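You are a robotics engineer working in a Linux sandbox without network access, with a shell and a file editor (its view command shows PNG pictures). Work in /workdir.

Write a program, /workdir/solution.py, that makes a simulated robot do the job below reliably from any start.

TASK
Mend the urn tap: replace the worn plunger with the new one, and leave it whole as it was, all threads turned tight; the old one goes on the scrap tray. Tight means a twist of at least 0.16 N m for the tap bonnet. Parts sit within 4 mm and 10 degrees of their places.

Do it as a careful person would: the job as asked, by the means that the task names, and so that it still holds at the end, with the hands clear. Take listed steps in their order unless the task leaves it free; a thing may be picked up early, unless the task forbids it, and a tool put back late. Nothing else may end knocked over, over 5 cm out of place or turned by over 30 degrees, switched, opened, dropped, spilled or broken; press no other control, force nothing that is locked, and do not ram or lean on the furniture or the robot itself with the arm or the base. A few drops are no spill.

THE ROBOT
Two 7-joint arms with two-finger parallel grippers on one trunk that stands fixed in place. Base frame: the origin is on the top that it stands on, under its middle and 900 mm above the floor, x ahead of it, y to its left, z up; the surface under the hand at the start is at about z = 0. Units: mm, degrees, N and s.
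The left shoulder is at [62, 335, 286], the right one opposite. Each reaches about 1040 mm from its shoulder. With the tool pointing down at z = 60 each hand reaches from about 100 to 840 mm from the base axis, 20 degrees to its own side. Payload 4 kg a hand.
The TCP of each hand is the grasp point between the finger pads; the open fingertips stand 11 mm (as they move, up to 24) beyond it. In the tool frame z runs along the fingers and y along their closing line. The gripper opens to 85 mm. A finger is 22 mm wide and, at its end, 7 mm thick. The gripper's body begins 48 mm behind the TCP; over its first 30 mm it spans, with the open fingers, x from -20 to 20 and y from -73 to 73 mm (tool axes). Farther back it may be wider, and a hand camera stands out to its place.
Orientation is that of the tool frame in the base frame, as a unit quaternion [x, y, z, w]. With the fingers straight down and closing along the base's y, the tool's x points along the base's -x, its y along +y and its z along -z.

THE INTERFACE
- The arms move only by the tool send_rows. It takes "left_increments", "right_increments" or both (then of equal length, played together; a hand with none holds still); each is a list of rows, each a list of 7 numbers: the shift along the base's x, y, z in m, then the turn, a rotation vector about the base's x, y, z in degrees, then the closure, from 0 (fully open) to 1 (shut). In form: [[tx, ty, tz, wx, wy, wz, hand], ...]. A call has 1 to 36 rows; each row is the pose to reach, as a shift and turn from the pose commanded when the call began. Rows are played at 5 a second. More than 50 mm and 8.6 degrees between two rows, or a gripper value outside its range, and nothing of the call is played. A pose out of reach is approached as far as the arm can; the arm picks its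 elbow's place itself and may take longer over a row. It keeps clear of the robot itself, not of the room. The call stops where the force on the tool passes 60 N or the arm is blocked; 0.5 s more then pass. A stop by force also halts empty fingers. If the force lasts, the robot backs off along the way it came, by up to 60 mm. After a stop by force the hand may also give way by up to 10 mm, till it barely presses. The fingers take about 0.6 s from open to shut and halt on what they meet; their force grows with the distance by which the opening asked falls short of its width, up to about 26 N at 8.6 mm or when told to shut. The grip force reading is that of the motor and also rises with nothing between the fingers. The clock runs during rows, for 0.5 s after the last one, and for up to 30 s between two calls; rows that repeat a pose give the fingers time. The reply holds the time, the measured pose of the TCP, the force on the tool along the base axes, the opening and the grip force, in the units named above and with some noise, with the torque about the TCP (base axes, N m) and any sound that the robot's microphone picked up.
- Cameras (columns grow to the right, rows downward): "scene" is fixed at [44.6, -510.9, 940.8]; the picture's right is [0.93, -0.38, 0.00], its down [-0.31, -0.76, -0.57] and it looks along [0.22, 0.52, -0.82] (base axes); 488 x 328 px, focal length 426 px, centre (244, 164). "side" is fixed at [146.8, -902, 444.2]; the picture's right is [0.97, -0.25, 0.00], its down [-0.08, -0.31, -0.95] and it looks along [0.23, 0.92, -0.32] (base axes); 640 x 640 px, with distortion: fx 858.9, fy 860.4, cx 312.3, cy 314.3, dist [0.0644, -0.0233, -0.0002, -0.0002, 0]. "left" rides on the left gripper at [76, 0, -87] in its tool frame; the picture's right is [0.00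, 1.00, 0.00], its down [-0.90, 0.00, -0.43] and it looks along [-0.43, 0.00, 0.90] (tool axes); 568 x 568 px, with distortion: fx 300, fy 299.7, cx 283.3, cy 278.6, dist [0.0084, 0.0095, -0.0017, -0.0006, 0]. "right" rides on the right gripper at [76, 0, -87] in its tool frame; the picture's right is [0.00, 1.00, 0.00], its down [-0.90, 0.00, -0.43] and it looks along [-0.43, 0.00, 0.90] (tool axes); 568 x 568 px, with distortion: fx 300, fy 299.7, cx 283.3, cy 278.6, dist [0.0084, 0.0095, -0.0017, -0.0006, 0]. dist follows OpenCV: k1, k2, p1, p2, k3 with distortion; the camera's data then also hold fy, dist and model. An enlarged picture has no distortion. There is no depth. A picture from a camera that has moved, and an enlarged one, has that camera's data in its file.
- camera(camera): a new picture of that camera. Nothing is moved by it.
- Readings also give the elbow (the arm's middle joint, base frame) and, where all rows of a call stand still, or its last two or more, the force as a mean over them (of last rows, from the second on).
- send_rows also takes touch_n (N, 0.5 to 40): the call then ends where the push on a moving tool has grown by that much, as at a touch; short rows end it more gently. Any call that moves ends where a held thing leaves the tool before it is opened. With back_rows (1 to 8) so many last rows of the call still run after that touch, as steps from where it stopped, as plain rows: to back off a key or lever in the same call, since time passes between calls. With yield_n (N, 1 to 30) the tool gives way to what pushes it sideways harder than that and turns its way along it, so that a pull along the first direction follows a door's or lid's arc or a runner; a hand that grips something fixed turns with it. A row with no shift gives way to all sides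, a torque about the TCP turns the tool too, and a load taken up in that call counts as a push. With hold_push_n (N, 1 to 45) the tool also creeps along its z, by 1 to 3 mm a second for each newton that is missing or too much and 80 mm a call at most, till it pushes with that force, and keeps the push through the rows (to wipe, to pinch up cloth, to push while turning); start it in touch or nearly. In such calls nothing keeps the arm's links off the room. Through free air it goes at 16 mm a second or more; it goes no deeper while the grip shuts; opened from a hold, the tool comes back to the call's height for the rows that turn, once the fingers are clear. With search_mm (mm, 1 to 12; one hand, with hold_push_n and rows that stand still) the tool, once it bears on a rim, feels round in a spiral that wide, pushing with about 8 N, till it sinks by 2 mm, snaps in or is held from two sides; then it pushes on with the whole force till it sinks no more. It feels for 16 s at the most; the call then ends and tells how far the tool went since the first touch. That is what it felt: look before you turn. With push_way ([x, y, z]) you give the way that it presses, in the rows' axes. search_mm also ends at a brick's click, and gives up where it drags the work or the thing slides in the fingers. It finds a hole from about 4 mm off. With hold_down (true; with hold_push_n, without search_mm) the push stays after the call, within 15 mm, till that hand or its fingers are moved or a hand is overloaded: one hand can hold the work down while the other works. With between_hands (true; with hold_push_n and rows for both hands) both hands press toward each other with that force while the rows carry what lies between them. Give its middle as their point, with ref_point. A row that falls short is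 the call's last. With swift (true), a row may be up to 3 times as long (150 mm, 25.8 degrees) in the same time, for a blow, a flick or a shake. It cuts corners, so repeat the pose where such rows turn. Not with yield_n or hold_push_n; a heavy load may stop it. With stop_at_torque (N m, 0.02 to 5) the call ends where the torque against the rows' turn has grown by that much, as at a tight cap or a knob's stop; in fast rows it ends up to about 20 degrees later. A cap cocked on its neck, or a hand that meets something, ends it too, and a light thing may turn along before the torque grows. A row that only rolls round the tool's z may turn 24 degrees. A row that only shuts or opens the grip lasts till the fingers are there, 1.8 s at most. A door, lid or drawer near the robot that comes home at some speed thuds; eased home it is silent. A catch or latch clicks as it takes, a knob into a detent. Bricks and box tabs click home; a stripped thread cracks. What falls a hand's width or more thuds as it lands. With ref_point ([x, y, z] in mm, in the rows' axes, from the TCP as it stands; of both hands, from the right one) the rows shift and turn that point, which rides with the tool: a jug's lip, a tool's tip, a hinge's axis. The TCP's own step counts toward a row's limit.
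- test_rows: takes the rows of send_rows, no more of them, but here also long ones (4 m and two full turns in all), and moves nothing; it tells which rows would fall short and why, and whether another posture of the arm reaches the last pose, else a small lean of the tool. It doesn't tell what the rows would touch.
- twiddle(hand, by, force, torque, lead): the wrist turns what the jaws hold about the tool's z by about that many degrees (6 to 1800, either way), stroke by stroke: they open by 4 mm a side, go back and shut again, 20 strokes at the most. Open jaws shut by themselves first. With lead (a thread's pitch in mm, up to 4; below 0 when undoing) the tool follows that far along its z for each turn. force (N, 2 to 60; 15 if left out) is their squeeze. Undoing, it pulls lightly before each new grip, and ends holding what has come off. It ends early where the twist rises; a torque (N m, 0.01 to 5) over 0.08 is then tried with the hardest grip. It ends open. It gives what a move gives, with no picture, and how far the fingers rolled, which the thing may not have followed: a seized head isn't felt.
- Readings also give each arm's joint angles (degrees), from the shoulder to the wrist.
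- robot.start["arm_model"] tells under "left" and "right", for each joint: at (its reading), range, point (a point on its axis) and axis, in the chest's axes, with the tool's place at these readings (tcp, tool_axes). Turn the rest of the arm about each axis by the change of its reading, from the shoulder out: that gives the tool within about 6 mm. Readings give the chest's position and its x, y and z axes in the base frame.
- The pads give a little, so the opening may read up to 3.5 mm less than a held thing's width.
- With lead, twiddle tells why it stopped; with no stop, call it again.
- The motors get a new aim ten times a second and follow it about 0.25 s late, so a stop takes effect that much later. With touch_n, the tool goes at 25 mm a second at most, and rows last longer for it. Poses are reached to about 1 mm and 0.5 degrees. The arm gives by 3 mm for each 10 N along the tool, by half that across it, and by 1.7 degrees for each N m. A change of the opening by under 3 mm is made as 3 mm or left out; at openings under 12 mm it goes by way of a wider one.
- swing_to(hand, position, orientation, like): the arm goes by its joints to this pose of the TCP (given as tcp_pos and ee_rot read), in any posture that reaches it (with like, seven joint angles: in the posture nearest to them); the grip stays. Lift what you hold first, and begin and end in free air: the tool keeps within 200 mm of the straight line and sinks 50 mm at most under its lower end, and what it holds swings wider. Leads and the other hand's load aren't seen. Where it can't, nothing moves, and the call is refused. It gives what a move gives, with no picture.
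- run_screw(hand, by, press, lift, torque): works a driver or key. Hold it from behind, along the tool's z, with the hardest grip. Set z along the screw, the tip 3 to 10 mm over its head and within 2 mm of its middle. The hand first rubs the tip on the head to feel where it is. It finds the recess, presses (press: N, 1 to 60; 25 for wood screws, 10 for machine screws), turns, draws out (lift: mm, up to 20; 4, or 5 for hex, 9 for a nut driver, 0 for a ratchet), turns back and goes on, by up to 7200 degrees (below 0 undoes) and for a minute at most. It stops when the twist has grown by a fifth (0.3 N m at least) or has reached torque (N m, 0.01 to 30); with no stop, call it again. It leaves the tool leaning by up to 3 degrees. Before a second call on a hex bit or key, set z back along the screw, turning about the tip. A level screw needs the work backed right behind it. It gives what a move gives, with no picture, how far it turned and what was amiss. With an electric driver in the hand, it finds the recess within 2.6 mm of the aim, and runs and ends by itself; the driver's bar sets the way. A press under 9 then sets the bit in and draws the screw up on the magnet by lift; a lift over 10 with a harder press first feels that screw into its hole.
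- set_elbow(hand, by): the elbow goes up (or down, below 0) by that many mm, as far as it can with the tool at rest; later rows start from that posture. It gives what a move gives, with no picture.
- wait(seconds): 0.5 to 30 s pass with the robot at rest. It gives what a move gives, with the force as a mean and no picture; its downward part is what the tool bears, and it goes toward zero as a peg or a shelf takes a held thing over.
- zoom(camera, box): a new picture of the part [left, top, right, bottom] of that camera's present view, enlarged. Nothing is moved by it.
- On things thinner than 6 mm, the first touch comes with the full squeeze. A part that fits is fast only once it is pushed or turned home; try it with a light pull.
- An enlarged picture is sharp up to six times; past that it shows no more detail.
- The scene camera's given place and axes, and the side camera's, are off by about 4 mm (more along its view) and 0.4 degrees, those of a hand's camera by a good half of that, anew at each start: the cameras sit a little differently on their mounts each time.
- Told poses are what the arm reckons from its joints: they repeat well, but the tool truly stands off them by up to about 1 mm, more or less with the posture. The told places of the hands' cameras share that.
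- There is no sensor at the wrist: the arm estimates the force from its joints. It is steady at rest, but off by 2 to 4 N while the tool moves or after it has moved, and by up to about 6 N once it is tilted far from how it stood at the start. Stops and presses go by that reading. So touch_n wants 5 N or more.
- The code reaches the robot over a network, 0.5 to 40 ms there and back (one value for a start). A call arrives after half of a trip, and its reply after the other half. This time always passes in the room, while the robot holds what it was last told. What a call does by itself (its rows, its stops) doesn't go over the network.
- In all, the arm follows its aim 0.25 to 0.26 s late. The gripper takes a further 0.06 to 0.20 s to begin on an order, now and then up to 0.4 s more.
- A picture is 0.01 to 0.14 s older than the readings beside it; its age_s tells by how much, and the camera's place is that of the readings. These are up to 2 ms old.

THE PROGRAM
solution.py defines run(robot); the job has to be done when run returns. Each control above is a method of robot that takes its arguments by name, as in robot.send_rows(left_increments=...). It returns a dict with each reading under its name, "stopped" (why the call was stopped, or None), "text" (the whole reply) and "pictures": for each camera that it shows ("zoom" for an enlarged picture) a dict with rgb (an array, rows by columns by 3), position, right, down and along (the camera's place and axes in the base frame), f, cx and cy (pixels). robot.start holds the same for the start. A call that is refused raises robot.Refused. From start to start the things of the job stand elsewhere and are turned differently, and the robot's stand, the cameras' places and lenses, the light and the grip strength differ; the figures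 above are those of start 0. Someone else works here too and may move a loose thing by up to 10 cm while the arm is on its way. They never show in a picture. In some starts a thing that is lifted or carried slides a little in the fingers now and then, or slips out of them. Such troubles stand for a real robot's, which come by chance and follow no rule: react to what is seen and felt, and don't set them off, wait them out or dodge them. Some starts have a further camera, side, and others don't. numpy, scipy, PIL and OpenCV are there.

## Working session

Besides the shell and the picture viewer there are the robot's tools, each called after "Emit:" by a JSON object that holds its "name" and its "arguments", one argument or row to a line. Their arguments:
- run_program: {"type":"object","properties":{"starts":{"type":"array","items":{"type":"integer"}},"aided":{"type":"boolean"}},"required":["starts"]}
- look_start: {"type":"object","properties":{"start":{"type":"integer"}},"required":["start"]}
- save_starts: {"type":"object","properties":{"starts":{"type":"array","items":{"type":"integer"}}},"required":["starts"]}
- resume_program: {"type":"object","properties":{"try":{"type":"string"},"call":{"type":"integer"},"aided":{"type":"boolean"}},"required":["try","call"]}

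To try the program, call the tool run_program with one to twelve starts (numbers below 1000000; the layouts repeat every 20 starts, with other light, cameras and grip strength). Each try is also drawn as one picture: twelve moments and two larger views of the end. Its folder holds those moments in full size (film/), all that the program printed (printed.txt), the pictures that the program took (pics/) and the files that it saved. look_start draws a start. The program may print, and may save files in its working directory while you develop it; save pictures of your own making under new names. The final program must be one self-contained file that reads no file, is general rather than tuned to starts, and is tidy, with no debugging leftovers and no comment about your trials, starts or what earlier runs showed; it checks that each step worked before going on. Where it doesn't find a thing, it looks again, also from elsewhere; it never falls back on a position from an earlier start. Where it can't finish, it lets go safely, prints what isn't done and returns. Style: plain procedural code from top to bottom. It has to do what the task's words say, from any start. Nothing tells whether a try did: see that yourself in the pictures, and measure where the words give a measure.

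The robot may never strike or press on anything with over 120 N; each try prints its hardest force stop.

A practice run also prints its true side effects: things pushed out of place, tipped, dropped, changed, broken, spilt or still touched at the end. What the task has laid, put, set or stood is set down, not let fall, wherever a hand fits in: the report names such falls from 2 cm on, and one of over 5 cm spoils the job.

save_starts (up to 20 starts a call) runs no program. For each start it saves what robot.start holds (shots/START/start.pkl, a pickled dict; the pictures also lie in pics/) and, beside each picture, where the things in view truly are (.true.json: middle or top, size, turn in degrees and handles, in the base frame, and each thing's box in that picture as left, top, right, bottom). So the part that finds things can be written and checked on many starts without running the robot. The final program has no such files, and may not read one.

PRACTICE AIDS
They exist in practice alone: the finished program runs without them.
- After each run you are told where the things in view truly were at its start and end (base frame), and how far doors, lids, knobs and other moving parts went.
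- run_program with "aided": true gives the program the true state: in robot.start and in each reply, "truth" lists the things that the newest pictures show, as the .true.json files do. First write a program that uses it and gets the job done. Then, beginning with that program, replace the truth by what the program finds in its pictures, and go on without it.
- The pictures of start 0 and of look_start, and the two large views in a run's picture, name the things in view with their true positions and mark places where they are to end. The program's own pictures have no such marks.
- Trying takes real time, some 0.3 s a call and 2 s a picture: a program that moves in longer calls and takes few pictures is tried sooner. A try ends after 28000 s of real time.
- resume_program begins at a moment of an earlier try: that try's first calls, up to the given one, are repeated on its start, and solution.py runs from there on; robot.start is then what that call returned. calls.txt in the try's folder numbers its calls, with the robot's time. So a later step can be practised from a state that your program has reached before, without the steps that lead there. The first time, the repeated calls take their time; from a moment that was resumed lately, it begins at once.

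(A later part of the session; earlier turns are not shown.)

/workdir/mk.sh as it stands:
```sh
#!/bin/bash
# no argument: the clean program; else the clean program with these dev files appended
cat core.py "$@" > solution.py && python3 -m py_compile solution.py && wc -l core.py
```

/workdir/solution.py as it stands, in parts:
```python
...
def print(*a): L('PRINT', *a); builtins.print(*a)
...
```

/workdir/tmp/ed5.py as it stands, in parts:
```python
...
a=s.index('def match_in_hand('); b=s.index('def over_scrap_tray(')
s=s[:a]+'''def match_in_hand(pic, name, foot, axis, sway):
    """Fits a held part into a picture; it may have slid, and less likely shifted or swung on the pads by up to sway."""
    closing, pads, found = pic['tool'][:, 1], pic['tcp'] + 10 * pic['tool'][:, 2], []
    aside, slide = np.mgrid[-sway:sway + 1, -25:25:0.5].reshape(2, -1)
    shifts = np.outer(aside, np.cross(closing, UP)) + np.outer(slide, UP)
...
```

```bash
cd /workdir && sed -n 861,1260p core.py
```

```text
    shape = SHAPES[name]
    floors = np.array([TRAY_FLOOR * any(on_tray(tray, foot) for tray in state.trays), TAP_PLATE, shape.seat])
    if name == 'spring' and not upright(axis):
        middle, axis = foot + shape.length / 2 * axis, direction(azimuth(axis))
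        foot, floors = middle - shape.length / 2 * axis, floors + shape.radius
    if (upright(axis) or name == 'spring') and abs(floors - foot[2]).min() < 6:
        foot = at_height(foot, floors[abs(floors - foot[2]).argmin()])
    if name == 'neck' or upright(axis) and foot[2] > 55:
        relocate('neck', at_height(foot, 0), UP)
    elif name == 'new plunger' and upright(axis) and 'spares' in state.trays and on_tray('spares', foot):
        state.places['holder'] = foot, UP
    if name != 'neck':
        state.places[name] = foot, axis


def search(robot, name):
    """Looks for a thing from several viewpoints, first around its last place and then farther off."""
    last, side, found = at_height(middle_of(name), 0), SIDE[state.hand], []
    centres = [centre for centre in last + grid(200, 200) if -30 < centre[0] < 650 and abs(centre[1]) < 560]
    centres.sort(key=lambda centre: apart(centre, last))
    while centres:
        centre, pics = centres.pop(0), []
        for viewpoint in VIEWPOINTS:
            travel(robot, np.array(viewpoint) + [0, side * np.clip(side * centre[1] / 2, 0, 100), 0], facing(0))
            pics.append(look(robot, centre + 40 * UP, 150))
        found += [refine(pics, name, *guess) for guess in guesses(pics, name, centre)]
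        score, foot, axis = max(found, key=lambda guess: guess[0])
        if score > min(0.4 + 0.015 * state.mishaps, 0.5):
            if apart(foot, centre) < 100:
                break
            centres.insert(0, at_height(foot, 0))
    if not found or score < 0.3:
        raise Mishap('the %s is not to be found' % name)
    settle(name, foot, axis)


def calibrate(robot):
    """Works out how the hand's camera really sits, from views of the bonnet from several sides."""
    hand, views = state.hand, []
    for twist, height in ((0, 280), (-85, 228), (0, 228), (85, 228)):
        foot = state.places['bonnet'][0]
        travel(robot, at_height(foot, height), facing(middle_heading() + twist))
        pic = look(robot, foot + 50 * UP, 48)
        seen = match(pic, 'bonnet', 15, 6)
        if seen is None:
            raise Mishap('the bonnet is not where it was')
        rim = fit(pic, 'bonnet', seen, UP, [4, 4, 8, 0.01, 0.01, 0.01])[0] + 52 * UP
        views.append((pic, (rim - pic['position']) @ pic['tool']))

    def misfit(values):
        rim, shift, tilt = at_height(values, SHAPES['bonnet'].seat + 52), values[2:5], values[5:]
        errors = [((rim - pic['position']) @ pic['tool'] - shift - turn(tilt) @ seen) / 0.2 for pic, seen in views]
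        return np.concatenate(errors + [shift / 3, tilt / 0.2])

    result = least_squares(misfit, np.r_[foot[:2], np.zeros(6)])
    if abs(result.fun).max() > 8:
        raise Mishap('the views of the bonnet disagree')
    shift, tilt = state.mounts[hand]
    state.mounts[hand] = shift + result.x[2:5], tilt + result.x[5:]
    relocate('bonnet', at_height(result.x, SHAPES['bonnet'].seat), UP)


def read_lever(robot):
    """Measures from straight above how the bonnet's lever heads; its end nearer to the last heading counts."""
    top, tool = state.places['bonnet'][0] + SHAPES['bonnet'].length * UP, facing(-90 * SIDE[state.hand])
    travel(robot, at_height(top - tool @ CAMERA_AT, max(200, top[2] + 50)), tool)
    pic, offsets = look(robot, top, 25), grid(14, 0.2)
    red = offsets[is_red(sample(pic['rgb'], project(pic, top + offsets))), :2]
    if not 100 < len(red) * 0.2 ** 2 < 180:
        raise Mishap('the bonnet is not where it was')
    (xx, xy), (_, yy) = np.cov(red.T)
    state.lever += wrap(math.degrees(math.atan2(2 * xy, xx - yy)) / 2 - state.lever, 180)


def find_bracket(robot):
    """The tap's bracket stands square to the lever, on the side where its brass nut shows."""
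    pic, yellow = look(robot), {}
    for heading in (state.lever - 90, state.lever + 90):
        nut = at_height(state.places['neck'][0], 85) + 65 * direction(heading)
        colours = sample(pic['log'], project(pic, nut + grid(8, 1)))
        yellow[heading] = np.percentile(colours[:, 1] - colours[:, 2], 90)
    state.bracket = max(yellow, key=yellow.get)


def get_ready(robot):
    """Finds the things, calibrates both hand cameras and notes how the tap stands."""
    for _ in range(3):
        try:
            find_things(robot)
            for hand in ('right', 'left'):
                take_over(robot, hand)
                calibrate(robot)
            read_lever(robot)
            state.lever_home = state.lever
            find_bracket(robot)
            return
        except Mishap as mishap:
            print('Looking again:', mishap)
    raise Unfinished('the things of the job were not made out')


# Handling the parts

def middle_heading():
    """The heading over the tap from which the wrist can turn about as far either way."""
    return bearing(state.hand, state.places['neck'][0]) / 2


def roll(robot, by, pitch=0.0, step=15):
    """Turns the tool about the tap's axis, following a thread of that pitch."""
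    centre, (position, tool) = state.places['neck'][0], tool_pose()
    angles = np.linspace(0, by, math.ceil(abs(by) / step) + 1)[1:]
    poses = [(centre + turn(angle * UP) @ (position - centre) + angle / 360 * pitch * UP, turn(angle * UP) @ tool)
             for angle in angles]
    if not play(robot, poses):
        raise Mishap('the hand was stopped while it turned')


def grip(robot, name):
    opening = state.opening
    set_fingers(robot, 0)
    if abs(reading('finger_gap') - SHAPES[name].width) > 4:
        set_fingers(robot, opening)
        raise Mishap('the fingers did not close on the %s' % name)
    (foot, axis), (position, tool) = state.places[name], tool_pose()
    state.held, state.hold = name, ((foot - position) @ tool * [1, 0, 1], unit(axis @ tool * [1, 0, 1]))


def release(robot):
    name, state.held = state.held, None
    set_fingers(robot, SHAPES[name].width + 17)


def turn_back(robot, heading, height):
    """Lets go of the bonnet, which now sits at that height, and turns the fingers around it to the heading."""
    release(robot)
    roll(robot, heading - middle_heading() - wrap(heading_of(tool_pose()[1]) - middle_heading()), step=22)
    state.places['bonnet'] = at_height(state.places['neck'][0], height), UP
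    move(robot, *pose_for(upright_hold('bonnet', 0), *state.places['bonnet'], heading))


def unscrew(robot):
    """Turns the bonnet off its thread, stroke by stroke, till it follows a light pull."""
    height = state.places['bonnet'][0][2]
    for _ in range(12):
        roll(robot, STROKE, THREAD_PITCH)
        height += STROKE / 360 * THREAD_PITCH
        if height > THREAD_TOP + 0.3:
            position = tool_pose()[0]
            if not feel(robot, position + 9 * UP, 9, step=1.5):
                return
            move(robot, position)
        turn_back(robot, middle_heading() - STROKE / 2, min(height, THREAD_TOP))
        grip(robot, 'bonnet')
    raise Mishap('the bonnet does not come off its thread')


def screw_down(robot):
    """Turns the bonnet most of the way down its thread, and then tightens it by torque."""
    height, left = THREAD_TOP, THREAD_LENGTH - 60
    by, step = min(90, wrap(heading_of(tool_pose()[1]) - middle_heading()) + 120), 7.5
    while True:
        roll(robot, -by, THREAD_PITCH, step)
        height, left = height - by / 360 * THREAD_PITCH, left - by
        turn_back(robot, middle_heading() + (STROKE / 2 if left > 1 else 30), height)
        if left <= 1:
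            break
        grip(robot, 'bonnet')
        by, step = min(STROKE, left), 15
    for _ in range(3):
        reply = note(robot.twiddle(hand=state.hand, by=240, force=30, lead=THREAD_PITCH, torque=TIGHTENING_TORQUE))
        if 'torque asked for' in (reply['stopped'] or ''):
            state.places['bonnet'] = seat_of('bonnet'), UP
            return
    raise Mishap('the bonnet did not come tight')


def press_home(robot):
    """Presses on the new plunger's stem with the shut fingertips till it sits on its seat."""
    name = 'new plunger'
    hover(robot, name, tool_pose())
    set_fingers(robot, 0)
    home = at_height(state.places[name][0], PLUNGER.seat + PLUNGER.length + fingertip(0))
    move(robot, at_height(home, tool_pose()[0][2] - 10), facing(heading_of(tool_pose()[1])))
    touched = feel(robot, home - 32 * UP, 32, step=2)
    proud = tool_pose()[0][2] - home[2]
    state.places[name] = at_height(state.places['neck'][0], PLUNGER.seat + max(proud, 0)), UP
    move(robot, tool_pose()[0] + 10 * UP)
    set_fingers(robot, PLUNGER.width + 20)
    if not touched or abs(proud) > 2.5:
        raise Mishap('the new plunger does not go home in the tap')
    state.places[name] = seat_of(name), UP


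def hover(robot, name, pose):
    """Brings the open fingers over a part, where the camera has it in view."""
    top = max(foot[2] + SHAPES[other].length * max(axis[2], 0) + SHAPES[other].radius * (1 - axis[2])
              for other, (foot, axis) in state.places.items() if apart(foot, state.places[name][0]) < 6)
    travel(robot, at_height(pose[0], top + 45), pose[1])


def line_up(robot, name, hold, headings):
    """Looks at a part from over it, again while that changes its place much; gives the pose in which to grip it."""
    pose = best_pose(state.hand, name, hold, *state.places[name], headings)[0]
    for _ in range(3):
        hover(robot, name, pose)
        if not sight(robot, 'neck' if name == 'spring' and in_tap(name) else name):
            raise Mishap('the %s is not where it was' % name)
        pose = best_pose(state.hand, name, hold, *state.places[name], [heading_of(pose[1])])[0]
        if apart(pose[0], tool_pose()[0]) < 4:
            break
    return pose


def pick(robot, name, goal):
    """Looks closely at a part, grips it and lifts it clear."""
    if not upright(-tool_pose()[1][:, 2]):
        straighten(robot)
    standing, screwed = upright(state.places[name][1]), name == 'bonnet' and in_tap(name)
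    hand, hold = ('left', upright_hold(name, 0)) if screwed else choose_grip(name, goal)
    take_over(robot, hand)
    state.opening, headings = opening_for(name, state.places[name][1]), range(0, 360, 15)
    if name == 'bonnet' and standing:
        read_lever(robot)
        if screwed:
            headings = [middle_heading() - STROKE / 2]
        elif goal == 'tap':
            headings = middle_heading() + state.lever - state.lever_home + np.arange(-90, 91, 15)
    position, tool = line_up(robot, name, hold, headings)
    move(robot, at_height(position, tool_pose()[0][2] - 10), tool)
    if not feel(robot, position, 9, step=5 if standing else 3):
        move(robot, position, tool)
    elif standing or tool_pose()[0][2] - position[2] > 4:
        raise Mishap('the fingers met something over the %s' % name)
    else:
        move(robot, tool_pose()[0] + 2 * UP)
    grip(robot, name)
    if screwed:
        unscrew(robot)
    lift(robot, 45 if in_tap(name) else 25)


def set_down(robot, stop):
    """Lowers the held part on to the scrap tray or a free spot till it is felt to rest there, and lets go."""
    name = state.held
    foot, axis = best_place(state.hand, name, state.hold, spots_for(name, stop))[0]
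    position, tool = best_pose(state.hand, name, state.hold, foot, axis)[0]
    travel(robot, position + 55 * UP, tool)
    sight_in_hand(robot)
    if stop == 'scrap tray' and not over_scrap_tray(robot, name):
        raise Mishap('the scrap tray is not where it was')
    position, tool = pose_for(state.hold, foot, axis, heading_of(tool))
    move(robot, position + 35 * UP, tool)
    touched = feel(robot, position - 8 * UP, 7)
    if not touched or state.places[name][0][2] > foot[2] + LONGEST_SLIDE:
        raise Mishap('the %s found no footing' % name)
    state.places[name] = at_height(state.places[name][0], foot[2]), axis
    release(robot)


def put_in_tap(robot):
    """Lines the held part up with the tap and lowers it into it, or on to its thread."""
    name, stem_top = state.held, PLUNGER.seat + PLUNGER.length
    guide, mouth, lowest, highest, force = {
        'new plunger': ('neck', 100, PLUNGER.seat - 4, 88, 30),
        'spring': ('new plunger', stem_top + 12, SHAPES['spring'].seat - 8, SHAPES['spring'].seat + LONGEST_SLIDE, 8),
        'bonnet': ('neck', stem_top, THREAD_TOP - 8, THREAD_TOP + 3.5, 8)}[name]
    heading = heading_of(best_pose(state.hand, name, state.hold, seat_of(name), UP)[0][1])
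    if name == 'bonnet':
        heading = heading_of(tool_pose()[1]) + state.lever_home - state.lever
    for attempt, nudge in enumerate(NUDGES):
        aside = (SHAPES[name].radius + 12) * direction(heading)
        travel(robot, *pose_for(state.hold, at_height(state.places['neck'][0] - aside, mouth + 20), UP, heading))
        if not sight(robot, guide):
            search(robot, 'neck')
            continue
        if not sight_in_hand(robot) and attempt > 0:
            break
        position, tool = pose_for(state.hold, at_height(state.places['neck'][0], mouth + 12) + nudge, UP, heading)
        move(robot, position, tool)
        touched = feel(robot, position + (lowest - mouth - 12) * UP, force, step=3)
        sight_in_hand(robot, sway=0)
        height = state.places[name][0][2]
        if height < highest and (touched or name == 'new plunger'):
            state.places[name] = at_height(state.places['neck'][0], height), UP
            return
        lift(robot, position[2] + 10 - tool_pose()[0][2])
    raise Mishap('the %s does not go into its place in the tap' % name)


def carry(robot, name, goal):
    """Takes a part to its goal, or a stage nearer to it; True if it is then there.

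    A part that is still in the fingers after it failed to go into the tap is set down, to be gripped afresh.
    """
    if state.held:
        stop = 'table' if goal == 'tap' else goal
    else:
        pick(robot, name, goal)
        stop = next_stop(goal, state.hold)
    if stop != 'tap':
        set_down(robot, stop)
        return stop == goal and (goal == 'scrap tray' or upright(state.places[name][1]))
    put_in_tap(robot)
    if name == 'bonnet':
        screw_down(robot)
    elif name == 'spring':
        state.places[name] = seat_of(name), UP
        release(robot)
    else:
        release(robot)
        press_home(robot)
    return True


def confirm(robot, name, pose):
    """Looks from over a pose whether a part has stayed where it was let go of."""
    before = dict(state.places)
    hover(robot, name, pose)
    if not sight(robot, name) or apart(state.places[name][0], before[name][0]) > 4.5 and in_tap(name):
        raise Mishap('the %s has not stayed in its place' % name)
    if in_tap(name):
        state.places = before


def recover(robot, name):
    """Frees the hand after a mishap, and looks where the part and the trays now are."""
    if state.held == 'bonnet' and in_tap(name) and state.places[name][0][2] < THREAD_TOP + 3:
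        release(robot)
    if not state.held and state.opening == 0:
        set_fingers(robot, SHAPES[name].width + 17)
    lift(robot, np.clip(cruise_height() - tool_pose()[0][2], 0, 60))
    straighten(robot)
    if not state.held:
        state.opening = 0
        search(robot, name)
    for viewpoint in VIEWPOINTS[::-1]:
        survey(robot, viewpoint)


def bring(robot, name, goal):
    """Takes a part to the tap, the scrap tray or a free spot on the table, and sees that it has stayed there."""
    state.mishaps, lost = 0, False
    for _ in range(20):
        try:
            if lost:
                recover(robot, name)
            if goal == 'scrap tray' and state.mishaps > 3 and not state.held and on_tray('scrap', middle_of(name)):
                return
            lost, there = False, carry(robot, name, goal)
            confirm(robot, name, tool_pose())
            if there and goal == 'scrap tray' and not over_scrap_tray(robot, name):
                raise Mishap('the %s is not on the scrap tray' % name)
            if there:
                return
        except (Mishap, robot.Refused) as mishap:
            print('Trying again:', mishap)
            state.mishaps, lost = state.mishaps + 1, True
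    raise Unfinished('the %s could not be brought to the %s' % (name, goal))


def withdraw(robot):
    """Sets down what the hand still holds, and takes the hand clear."""
    try:
        if state.held and not in_tap(state.held):
            set_down(robot, 'table')
    except (Mishap, robot.Refused) as mishap:
        print('Letting go here:', mishap)
    try:
        if state.held:
            feel(robot, at_height(tool_pose()[0], 10), 7)
            release(robot)
        park(robot)
    except (Mishap, robot.Refused) as mishap:
        print('The hand stays where it is:', mishap)


def run(robot):
    vars(state).update(
        readings=dict(robot.start), hand='left', opening=85, held=None, hold=None,
        bias={hand: np.zeros(3) for hand in SIDE}, mounts={hand: (np.zeros(3), np.zeros(3)) for hand in SIDE},
        places={}, trays={}, bare=None, busy=None, clutter=None, lever=0, lever_home=0, bracket=0,
        mishaps=0, chance=np.random.default_rng(0))
    steps = [('bonnet', 'table'), ('spring', 'table'), ('worn plunger', 'scrap tray'),
             ('new plunger', 'tap'), ('spring', 'tap'), ('bonnet', 'tap')]
    try:
        clear_arms(robot)
        get_ready(robot)
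        while steps:
            bring(robot, *steps[0])
            steps.pop(0)
    except (Unfinished, Mishap, robot.Refused) as reason:
        print('Stopped, as %s. Not done: %s.' % (reason, ', '.join('%s to the %s' % step for step in steps)))
    withdraw(robot)
```

```bash
cd /workdir && cat dev_slip.py && cat chk.py && cat lg.sh && ./mk.sh dev.py dev_slip.py
```

```text
# practice only: makes the fingers lose a part at a chance moment while it is lifted or carried
S = {'plan': None, 'count': 0}
def INJECT(spy, name, kw):
    if S['plan'] is None:
        S['rng'] = rng = np.random.default_rng(int(spy.start['pictures']['scene']['rgb'].sum() % 100003))
        S['plan'] = {int(k): int(rng.integers(0, 4)) for k in rng.choice(6, NSLIP, replace=False)}
        L('PLAN', S['plan'])
    step = D.get('brought', 0)
    if name == 'send_rows' and state.held and step in S['plan'] and S.get('lifted') and 'touch_n' not in kw:
        if S['plan'][step] > 0: S['plan'][step] -= 1; return
        del S['plan'][step]
        key = state.hand + '_increments'; rows = np.array(kw[key]); n = int(S['rng'].integers(1, len(rows) + 1))
        spy._r.send_rows(**{key: rows[:n].tolist()})
        spy._r.send_rows(**{key: [[0] * 6 + [1 - (SHAPES[state.held].width + 8) / 85]] * 5})
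        L('SLIP', state.held)
        return {key: [[0] * 6 + [1]] * 2}
NSLIP = 2
_wrap('pick', lambda *a: S.update(lifted=True))
_wrap('release', lambda *a: S.update(lifted=False))
_wrap('recover', lambda *a: S.update(lifted=False))
_wrap('bring', lambda *a: D.update(brought=D.get('brought', 0) + 1))
import sys,glob,re,ast,numpy as np
for d in sorted(glob.glob('runs/'+sys.argv[1]+'*')):
    t=open(d+'/log.txt').read()
    end=ast.literal_eval(re.search(r'END (.*)',t).group(1))
    fits=[(float(a)+float(b),n) for n,a,b in re.findall(r'fit p\d+ ([a-z ]+) \[.*share ([\d.]+) scan (-?[\d.]+)',t)]
    shares=sorted((float(a),n) for n,a in re.findall(r'fit p\d+ ([a-z ]+) \[.*share ([\d.]+) scan',t))
    b=np.array(end['tap bonnet'][0]); off=lambda n:(np.array(end[n][0])-b*[1,1,0]).astype(int).tolist()+[end[n][2]]
    print(d[9:],'pl',off('new plunger'),'sp',off('tap spring'),'bz',b[2],'dyaw',(end['tap bonnet'][1]-end['urn tap body'][1]+180)%360-180,'worn z',end['worn plunger'][0][2],
          '| low %.2f %s'%min(fits),'| feels30',t.count('feel 30'),'feels8',t.count('feel 8'),'mishaps',t.count('MISHAP'),'tight',t.count('torque asked for'))
#!/bin/bash
# lg.sh try-prefix : mishaps and finds of each run
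for d in runs/$1*; do echo "== $d"; grep "SLIP\|MISHAP\|FOUND\|Traceback\|Error\|leant\|choose.*[49]0$" $d/log.txt | cut -c1-130 | uniq -f2 | head -${2:-14}; done
1254 core.py
```

Emit:
{"name": "run_program", "arguments": {
  "starts": [416,417,418,419,420,421],
  "aided": true
}}

```text
start 416: the program ran to its end; ended at 635 s after 395 calls; force stops 0; side effects: none; picture: runs/045_start416/film.png
truly, at the start (base frame, mm): urn tap body middle [222.0, 27.0, 50.0], turned -122.0 degrees; new plunger middle [324.0, 179.0, 40.0], turned -93.0 degrees; tap bonnet middle [209.0, 35.0, 135.0], turned -122.0 degrees; scrap tray middle [367.0, -218.0, 15.0], turned 62.0 degrees; urn tap leaflet middle [531.0, 199.0, 133.0], turned -87.0 degrees; spares tray middle [325.0, 199.0, 9.0], turned -93.0 degrees; chopping board middle [650.0, -320.0, 7.0], turned 90.0 degrees
truly, at the end (base frame, mm): urn tap body middle [222.0, 27.0, 50.0], turned -122.0 degrees; new plunger middle [209.0, 35.0, 102.0], turned -78.0 degrees; tap bonnet middle [209.0, 35.0, 135.0], turned 63.0 degrees; worn plunger middle [366.0, -220.0, 40.0], turned 178.0 degrees; scrap tray middle [367.0, -218.0, 15.0], turned 62.0 degrees
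Trying again: the bonnet is no longer in the fingers
Trying again: the spring is no longer in the fingers
Trying again: the bonnet is no longer in the fingers

start 417: the program ran to its end; ended at 789 s after 452 calls; force stops 0; side effects: none; picture: runs/045_start417/film.png
truly, at the start (base frame, mm): urn tap body middle [220.0, 13.0, 50.0], turned -106.0 degrees; new plunger middle [305.0, 214.0, 40.0], turned -115.0 degrees; tap bonnet middle [206.0, 17.0, 135.0], turned -106.0 degrees; scrap tray middle [294.0, -209.0, 15.0], turned -131.0 degrees; urn tap leaflet middle [611.0, 238.0, 133.0], turned -85.0 degrees; spares tray middle [313.0, 232.0, 9.0], turned -115.0 degrees; chopping board middle [650.0, -320.0, 7.0], turned 90.0 degrees
truly, at the end (base frame, mm): urn tap body middle [220.0, 13.0, 50.0], turned -106.0 degrees; new plunger middle [206.0, 17.0, 102.0], turned 136.0 degrees; tap bonnet middle [206.0, 17.0, 135.0], turned -104.0 degrees; worn plunger middle [297.0, -212.0, 40.0], turned -151.0 degrees; scrap tray middle [294.0, -210.0, 15.0], turned -131.0 degrees
truly, parts that move: label drawer slides from 0 (shut) to 240 (open) mm: 0 at the start, 0 to 0 on the way, 0 at the end; scoop drawer slides from 0 (shut) to 240 (open) mm: 0 at the start, 0 to 0 on the way, 0 at the end
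Trying again: the new plunger is no longer in the fingers
Trying again: the new plunger has not stayed in its place
Trying again: the bonnet is no longer in the fingers

start 418: the program ran to its end; ended at 727 s after 432 calls; force stops 0; side effects: none; picture: runs/045_start418/film.png
truly, at the start (base frame, mm): urn tap body middle [248.0, 30.0, 50.0], turned -80.0 degrees; new plunger middle [237.0, 190.0, 40.0], turned -82.0 degrees; tap bonnet middle [234.0, 28.0, 135.0], turned -80.0 degrees; scrap tray middle [140.0, -166.0, 15.0], turned -118.0 degrees; urn tap leaflet middle [514.0, 141.0, 133.0], turned -105.0 degrees; chopping board middle [550.0, -320.0, 7.0], turned 90.0 degrees; spares tray middle [234.0, 210.0, 9.0], turned -82.0 degrees
truly, at the end (base frame, mm): urn tap body middle [248.0, 30.0, 50.0], turned -79.0 degrees; new plunger middle [233.0, 28.0, 102.0], turned -105.0 degrees; tap bonnet middle [233.0, 28.0, 135.0], turned 98.0 degrees; worn plunger middle [138.0, -168.0, 40.0], turned -95.0 degrees; scrap tray middle [140.0, -166.0, 15.0], turned -118.0 degrees; tea towel middle [449.0, -680.0, 3.0], its own corners [[561.0, -771.0, 1.0], [562.0, -764.0, 3.0], [553.0, -766.0, 5.0], [551.0, -769.0, 6.0]], 26% lying open
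truly, parts that move: label drawer slides from 0 (shut) to 240 (open) mm: 0 at the start, 0 to 0 on the way, 0 at the end; scoop drawer slides from 0 (shut) to 240 (open) mm: 0 at the start, 0 to 0 on the way, 0 at the end
Trying again: the bonnet is no longer in the fingers
Trying again: the bonnet is no longer in the fingers

start 419: the program ran to its end; ended at 594 s after 363 calls; force stops 0; side effects: none; picture: runs/045_start419/film.png
truly, at the start (base frame, mm): urn tap body middle [183.0, 3.0, 50.0], turned -119.0 degrees; new plunger middle [322.0, 159.0, 40.0], turned -97.0 degrees; tap bonnet middle [170.0, 11.0, 135.0], turned -119.0 degrees; scrap tray middle [333.0, -275.0, 15.0], turned -106.0 degrees; spares tray middle [324.0, 179.0, 9.0], turned -97.0 degrees; urn tap leaflet middle [661.0, 112.0, 133.0], turned -93.0 degrees
truly, at the end (base frame, mm): urn tap body middle [183.0, 3.0, 50.0], turned -119.0 degrees; new plunger middle [170.0, 10.0, 102.0], turned -83.0 degrees; tap bonnet middle [170.0, 11.0, 135.0], turned -121.0 degrees; worn plunger middle [335.0, -277.0, 40.0], turned -179.0 degrees; scrap tray middle [333.0, -275.0, 15.0], turned -106.0 degrees
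Trying again: the bonnet is no longer in the fingers
Trying again: the spring is no longer in the fingers

start 420: the program ran to its end; ended at 679 s after 409 calls; force stops 0; side effects: none; picture: runs/045_start420/film.png
truly, at the start (base frame, mm): urn tap body middle [239.0, -68.0, 50.0], turned -77.0 degrees; new plunger middle [267.0, 158.0, 40.0], turned -91.0 degrees; tap bonnet middle [225.0, -71.0, 135.0], turned -77.0 degrees; scrap tray middle [281.0, -260.0, 15.0], turned 36.0 degrees; urn tap leaflet middle [662.0, 120.0, 133.0], turned -85.0 degrees; chopping board middle [650.0, -320.0, 7.0], turned 90.0 degrees; spares tray middle [267.0, 178.0, 9.0], turned -91.0 degrees
truly, at the end (base frame, mm): urn tap body middle [239.0, -68.0, 50.0], turned -77.0 degrees; new plunger middle [224.0, -71.0, 102.0], turned -121.0 degrees; tap spring middle [225.0, -71.0, 105.0], turned -76.0 degrees; tap bonnet middle [224.0, -71.0, 135.0], turned 103.0 degrees; worn plunger middle [286.0, -261.0, 40.0], turned -76.0 degrees; scrap tray middle [281.0, -260.0, 15.0], turned 36.0 degrees
truly, parts that move: label drawer slides from 0 (shut) to 240 (open) mm: 0 at the start, 0 to 0 on the way, 0 at the end; scoop drawer slides from 0 (shut) to 240 (open) mm: 0 at the start, 0 to 0 on the way, 0 at the end
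Trying again: the bonnet is no longer in the fingers

start 421: the program ran to its end; ended at 575 s after 359 calls; force stops 0; side effects: none; picture: runs/045_start421/film.png
truly, at the start (base frame, mm): urn tap body middle [299.0, 75.0, 50.0], turned -51.0 degrees; new plunger middle [336.0, 312.0, 40.0], turned -71.0 degrees; tap bonnet middle [287.0, 66.0, 135.0], turned -51.0 degrees; scrap tray middle [205.0, -153.0, 15.0], turned 4.0 degrees; urn tap leaflet middle [603.0, 302.0, 133.0], turned -84.0 degrees; spares tray middle [330.0, 331.0, 9.0], turned -71.0 degrees
truly, at the end (base frame, mm): urn tap body middle [298.0, 75.0, 50.0], turned -51.0 degrees; new plunger middle [287.0, 66.0, 102.0], turned -116.0 degrees; tap bonnet middle [287.0, 66.0, 135.0], turned -51.0 degrees; worn plunger middle [205.0, -156.0, 40.0], turned -76.0 degrees; scrap tray middle [206.0, -153.0, 15.0], turned 4.0 degrees
truly, parts that move: label drawer slides from 0 (shut) to 240 (open) mm: 0 at the start, 0 to 0 on the way, 0 at the end; scoop drawer slides from 0 (shut) to 240 (open) mm: 0 at the start, 0 to 0 on the way, 0 at the end
Trying again: the worn plunger is no longer in the fingers
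Trying again: the spring is no longer in the fingers
```

```bash
cd /workdir && cp core.py tmp/core_v10.py && ./mk.sh && cmp core.py solution.py && awk 'length > 120' solution.py | wc -l && grep -n "truth\|open(\|pickle\|import " solution.py && python3 - <<'E'
import ast,re
src=open('/workdir/solution.py').read()
t=ast.parse(src)
names=[n.name for n in t.body if isinstance(n,(ast.FunctionDef,ast.ClassDef))]+[x.id for n in t.body if isinstance(n,ast.Assign) for x in n.targets if isinstance(x,ast.Name)]
print('unused:',[n for n in names if len(re.findall(r'\b%s\b'%n,src))<2])
for f in [n for n in ast.walk(t) if isinstance(n,ast.FunctionDef)]:
    st={x.id for x in ast.walk(f) if isinstance(x,ast.Name) and isinstance(x.ctx,ast.Store)}|{a.arg for a in f.args.args}
    ld={x.id for x in ast.walk(f) if isinstance(x,ast.Name) and isinstance(x.ctx,ast.Load)}
    u=st-ld-{'_'}
    if u: print(f.name,u)
E
```

```text
1254 core.py
0
6:import math
7:from types import SimpleNamespace
9:import cv2
10:import numpy as np
11:from scipy.optimize import least_squares
12:from scipy.spatial.transform import Rotation
unused: ['run']
```

Emit:
{"name": "run_program", "arguments": {
  "starts": [500,501,502,503,504,505,506,507,508,509],
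  "aided": false
}}

```text
start 500: the program ran to its end; ended at 467 s after 287 calls; force stops 0; side effects: none; picture: runs/046_start500/film.png
truly, at the start (base frame, mm): urn tap body middle [239.0, -68.0, 50.0], turned -77.0 degrees; new plunger middle [267.0, 158.0, 40.0], turned -91.0 degrees; tap bonnet middle [225.0, -71.0, 135.0], turned -77.0 degrees; scrap tray middle [281.0, -260.0, 15.0], turned 36.0 degrees; urn tap leaflet middle [662.0, 120.0, 133.0], turned -85.0 degrees; chopping board middle [650.0, -320.0, 7.0], turned 90.0 degrees; spares tray middle [267.0, 178.0, 9.0], turned -91.0 degrees
truly, at the end (base frame, mm): urn tap body middle [239.0, -68.0, 50.0], turned -77.0 degrees; new plunger middle [224.0, -71.0, 102.0], turned -121.0 degrees; tap bonnet middle [225.0, -71.0, 135.0], turned -76.0 degrees; worn plunger middle [281.0, -265.0, 40.0], turned -76.0 degrees; scrap tray middle [281.0, -260.0, 15.0], turned 36.0 degrees
truly, parts that move: label drawer slides from 0 (shut) to 240 (open) mm: 0 at the start, 0 to 0 on the way, 0 at the end; scoop drawer slides from 0 (shut) to 240 (open) mm: 0 at the start, 0 to 0 on the way, 0 at the end

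start 501: the program ran to its end; ended at 428 s after 273 calls; force stops 0; side effects: none; picture: runs/046_start501/film.png
truly, at the start (base frame, mm): urn tap body middle [299.0, 75.0, 50.0], turned -51.0 degrees; new plunger middle [336.0, 312.0, 40.0], turned -71.0 degrees; tap bonnet middle [287.0, 66.0, 135.0], turned -51.0 degrees; scrap tray middle [205.0, -153.0, 15.0], turned 4.0 degrees; chopping board middle [650.0, -220.0, 7.0], turned 90.0 degrees; spares tray middle [330.0, 331.0, 9.0], turned -71.0 degrees; urn tap leaflet middle [603.0, 302.0, 133.0], turned -84.0 degrees
truly, at the end (base frame, mm): urn tap body middle [298.0, 75.0, 50.0], turned -51.0 degrees; new plunger middle [287.0, 66.0, 102.0], turned -116.0 degrees; tap spring middle [286.0, 66.0, 105.0], turned -50.0 degrees; tap bonnet middle [287.0, 66.0, 135.0], turned -51.0 degrees; worn plunger middle [204.0, -156.0, 40.0], turned -82.0 degrees; scrap tray middle [205.0, -153.0, 15.0], turned 4.0 degrees
truly, parts that move: label drawer slides from 0 (shut) to 240 (open) mm: 0 at the start, 0 to 0 on the way, 0 at the end; scoop drawer slides from 0 (shut) to 240 (open) mm: 0 at the start, 0 to 0 on the way, 0 at the end

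start 502: the program ran to its end; ended at 464 s after 283 calls; force stops 0; side effects: none; picture: runs/046_start502/film.png
truly, at the start (base frame, mm): urn tap body middle [172.0, -57.0, 50.0], turned -88.0 degrees; new plunger middle [269.0, 114.0, 40.0], turned -70.0 degrees; tap bonnet middle [157.0, -57.0, 135.0], turned -88.0 degrees; scrap tray middle [278.0, -263.0, 15.0], turned -76.0 degrees; urn tap leaflet middle [586.0, 77.0, 133.0], turned -106.0 degrees; spares tray middle [262.0, 133.0, 9.0], turned -70.0 degrees
truly, at the end (base frame, mm): urn tap body middle [172.0, -57.0, 50.0], turned -88.0 degrees; new plunger middle [157.0, -57.0, 102.0], turned -100.0 degrees; tap bonnet middle [157.0, -57.0, 135.0], turned -87.0 degrees; worn plunger middle [278.0, -268.0, 40.0], turned -88.0 degrees; scrap tray middle [278.0, -262.0, 15.0], turned -76.0 degrees
truly, parts that move: label drawer slides from 0 (shut) to 240 (open) mm: 0 at the start, 0 to 0 on the way, 0 at the end; scoop drawer slides from 0 (shut) to 240 (open) mm: 0 at the start, 0 to 0 on the way, 0 at the end

start 503: the program ran to its end; ended at 443 s after 277 calls; force stops 0; side effects: none; picture: runs/046_start503/film.png
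truly, at the start (base frame, mm): urn tap body middle [332.0, 26.0, 50.0], turned -27.0 degrees; new plunger middle [303.0, 257.0, 40.0], turned -65.0 degrees; tap bonnet middle [326.0, 13.0, 135.0], turned -27.0 degrees; scrap tray middle [223.0, -196.0, 15.0], turned 78.0 degrees; chopping board middle [650.0, -270.0, 7.0], turned 90.0 degrees; spares tray middle [294.0, 275.0, 9.0], turned -65.0 degrees; urn tap leaflet middle [626.0, 151.0, 133.0], turned -89.0 degrees
truly, at the end (base frame, mm): urn tap body middle [332.0, 26.0, 50.0], turned -28.0 degrees; new plunger middle [325.0, 13.0, 102.0], turned -95.0 degrees; tap bonnet middle [325.0, 13.0, 135.0], turned -29.0 degrees; worn plunger middle [218.0, -201.0, 40.0], turned -58.0 degrees; scrap tray middle [223.0, -196.0, 15.0], turned 78.0 degrees

start 504: the program ran to its end; ended at 424 s after 274 calls; force stops 0; side effects: none; picture: runs/046_start504/film.png
truly, at the start (base frame, mm): urn tap body middle [382.0, -81.0, 50.0], turned -134.0 degrees; new plunger middle [274.0, 161.0, 40.0], turned -88.0 degrees; tap bonnet middle [371.0, -71.0, 135.0], turned -134.0 degrees; scrap tray middle [311.0, -298.0, 15.0], turned -78.0 degrees; chopping board middle [650.0, -370.0, 7.0], turned 90.0 degrees; urn tap leaflet middle [622.0, 112.0, 133.0], turned -96.0 degrees; spares tray middle [273.0, 181.0, 9.0], turned -88.0 degrees
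truly, at the end (base frame, mm): urn tap body middle [381.0, -81.0, 50.0], turned -134.0 degrees; new plunger middle [371.0, -71.0, 102.0], turned -102.0 degrees; tap bonnet middle [371.0, -71.0, 135.0], turned -132.0 degrees; worn plunger middle [305.0, -299.0, 40.0], turned -149.0 degrees; scrap tray middle [311.0, -298.0, 15.0], turned -78.0 degrees
truly, parts that move: label drawer slides from 0 (shut) to 240 (open) mm: 0 at the start, 0 to 0 on the way, 0 at the end; scoop drawer slides from 0 (shut) to 240 (open) mm: 0 at the start, 0 to 0 on the way, 0 at the end

start 505: the program ran to its end; ended at 451 s after 281 calls; force stops 0; side effects: none; picture: runs/046_start505/film.png
truly, at the start (base frame, mm): urn tap body middle [156.0, 67.0, 50.0], turned -68.0 degrees; new plunger middle [244.0, 219.0, 40.0], turned -98.0 degrees; tap bonnet middle [142.0, 61.0, 135.0], turned -68.0 degrees; scrap tray middle [255.0, -182.0, 15.0], turned 95.0 degrees; urn tap leaflet middle [496.0, 171.0, 133.0], turned -102.0 degrees
truly, at the end (base frame, mm): urn tap body middle [155.0, 67.0, 50.0], turned -68.0 degrees; new plunger middle [141.0, 61.0, 102.0], turned -98.0 degrees; tap bonnet middle [141.0, 61.0, 135.0], turned -68.0 degrees; worn plunger middle [256.0, -181.0, 40.0], turned -64.0 degrees; scrap tray middle [255.0, -182.0, 15.0], turned 95.0 degrees; tea towel middle [499.0, -680.0, 3.0], its own corners [[611.0, -771.0, 1.0], [612.0, -764.0, 3.0], [603.0, -766.0, 5.0], [601.0, -769.0, 6.0]], 26% lying open
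truly, parts that move: scoop drawer slides from 0 (shut) to 240 (open) mm: 0 at the start, 0 to 0 on the way, 0 at the end

start 506: the program ran to its end; ended at 430 s after 283 calls; force stops 0; side effects: none; picture: runs/046_start506/film.png
truly, at the start (base frame, mm): urn tap body middle [175.0, -22.0, 50.0], turned -59.0 degrees; new plunger middle [300.0, 196.0, 40.0], turned -95.0 degrees; tap bonnet middle [162.0, -30.0, 135.0], turned -59.0 degrees; scrap tray middle [234.0, -255.0, 15.0], turned -16.0 degrees; urn tap leaflet middle [582.0, 157.0, 133.0], turned -108.0 degrees; spares tray middle [302.0, 215.0, 9.0], turned -95.0 degrees; chopping board middle [600.0, -320.0, 7.0], turned 90.0 degrees
truly, at the end (base frame, mm): urn tap body middle [174.0, -23.0, 50.0], turned -59.0 degrees; new plunger middle [162.0, -30.0, 102.0], turned -140.0 degrees; tap spring middle [162.0, -31.0, 105.0], turned -59.0 degrees; tap bonnet middle [162.0, -30.0, 135.0], turned -59.0 degrees; worn plunger middle [237.0, -254.0, 40.0], turned -58.0 degrees; scrap tray middle [234.0, -255.0, 15.0], turned -16.0 degrees; tea towel middle [499.0, -680.0, 3.0], its own corners [[611.0, -770.0, 1.0], [612.0, -764.0, 3.0], [604.0, -765.0, 5.0], [601.0, -768.0, 6.0]], 26% lying open
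truly, parts that move: utensil drawer slides from 0 (shut) to 368 (open) mm: 0 at the start, 0 to 0 on the way, 0 at the end

start 507: the program ran to its end; ended at 429 s after 276 calls; force stops 0; side effects: none; picture: runs/046_start507/film.png
truly, at the start (base frame, mm): urn tap body middle [363.0, -89.0, 50.0], turned -129.0 degrees; new plunger middle [300.0, 116.0, 40.0], turned -97.0 degrees; tap bonnet middle [352.0, -79.0, 135.0], turned -129.0 degrees; scrap tray middle [251.0, -319.0, 15.0], turned 57.0 degrees; urn tap leaflet middle [628.0, 119.0, 133.0], turned -73.0 degrees; spares tray middle [302.0, 136.0, 9.0], turned -97.0 degrees
truly, at the end (base frame, mm): urn tap body middle [363.0, -89.0, 50.0], turned -129.0 degrees; new plunger middle [352.0, -79.0, 102.0], turned -112.0 degrees; tap bonnet middle [352.0, -79.0, 135.0], turned -129.0 degrees; worn plunger middle [250.0, -322.0, 40.0], turned -148.0 degrees; scrap tray middle [251.0, -319.0, 15.0], turned 57.0 degrees

start 508: the program ran to its end; ended at 462 s after 282 calls; force stops 0; side effects: none; picture: runs/046_start508/film.png
truly, at the start (base frame, mm): urn tap body middle [272.0, -8.0, 50.0], turned -43.0 degrees; new plunger middle [211.0, 165.0, 40.0], turned -99.0 degrees; tap bonnet middle [261.0, -19.0, 135.0], turned -43.0 degrees; scrap tray middle [214.0, -297.0, 15.0], turned 110.0 degrees; urn tap leaflet middle [560.0, 81.0, 133.0], turned -97.0 degrees; spares tray middle [214.0, 185.0, 9.0], turned -99.0 degrees; chopping board middle [550.0, -370.0, 7.0], turned 90.0 degrees
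truly, at the end (base frame, mm): urn tap body middle [272.0, -9.0, 50.0], turned -43.0 degrees; new plunger middle [261.0, -19.0, 102.0], turned -114.0 degrees; tap spring middle [261.0, -19.0, 105.0], turned -162.0 degrees; tap bonnet middle [261.0, -20.0, 135.0], turned -45.0 degrees; worn plunger middle [214.0, -301.0, 40.0], turned -59.0 degrees; scrap tray middle [214.0, -297.0, 15.0], turned 110.0 degrees; tea towel middle [449.0, -730.0, 3.0], its own corners [[561.0, -820.0, 1.0], [562.0, -814.0, 3.0], [554.0, -815.0, 5.0], [551.0, -818.0, 6.0]], 26% lying open
truly, parts that move: label drawer slides from 0 (shut) to 240 (open) mm: 0 at the start, 0 to 0 on the way, 0 at the end; scoop drawer slides from 0 (shut) to 240 (open) mm: 0 at the start, 0 to 0 on the way, 0 at the end; utensil drawer slides from 0 (shut) to 368 (open) mm: 0 at the start, 0 to 0 on the way, 0 at the end

start 509: the program ran to its end; ended at 481 s after 282 calls; force stops 0; side effects: none; picture: runs/046_start509/film.png
truly, at the start (base frame, mm): urn tap body middle [174.0, 19.0, 50.0], turned -58.0 degrees; new plunger middle [216.0, 253.0, 40.0], turned -107.0 degrees; tap bonnet middle [161.0, 11.0, 135.0], turned -58.0 degrees; scrap tray middle [199.0, -196.0, 15.0], turned 148.0 degrees; urn tap leaflet middle [512.0, 221.0, 133.0], turned -81.0 degrees; spares tray middle [222.0, 272.0, 9.0], turned -107.0 degrees
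truly, at the end (base frame, mm): urn tap body middle [174.0, 19.0, 50.0], turned -58.0 degrees; new plunger middle [161.0, 10.0, 102.0], turned -108.0 degrees; tap bonnet middle [161.0, 11.0, 135.0], turned -56.0 degrees; worn plunger middle [199.0, -195.0, 40.0], turned -58.0 degrees; scrap tray middle [199.0, -196.0, 15.0], turned 148.0 degrees; tea towel middle [449.0, -630.0, 3.0], its own corners [[561.0, -720.0, 1.0], [562.0, -714.0, 3.0], [554.0, -715.0, 5.0], [551.0, -718.0, 6.0]], 26% lying open
truly, parts that move: label drawer slides from 0 (shut) to 240 (open) mm: 0 at the start, 0 to 0 on the way, 0 at the end; scoop drawer slides from 0 (shut) to 240 (open) mm: 0 at the start, 0 to 0 on the way, 0 at the end
```

```bash
cd /workdir; ls runs/046_start500 runs/046_start500/film; for d in runs/046_*; do echo $d $(wc -c < $d/printed.txt) $(grep -c twiddle $d/calls.txt); done; tail -12 runs/046_start500/calls.txt | cut -c1-220
```

```text
runs/046_start500:
calls.txt
film
film.png
pics
printed.txt
solution.py

runs/046_start500/film:
00_0s.png
01_35s.png
02_53s.png
03_79s.png
04_102s.png
05_130s.png
06_159s.png
07_203s.png
08_261s.png
09_323s.png
10_379s.png
11_467s.png
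runs/046_start500 0 1
runs/046_start501 0 1
runs/046_start502 0 1
runs/046_start503 0 1
runs/046_start504 0 1
runs/046_start505 0 1
runs/046_start506 0 1
runs/046_start507 0 1
runs/046_start508 0 1
runs/046_start509 0 1
276 437.1 s send_rows
277 438.9 s send_rows
278 440.6 s send_rows
279 442.2 s send_rows
280 443.2 s send_rows
281 443.9 s send_rows
282 459.2 s twiddle
283 460.4 s send_rows
284 461.4 s wait
285 461.4 s zoom
286 462.2 s send_rows
287 466.7 s send_rows
```

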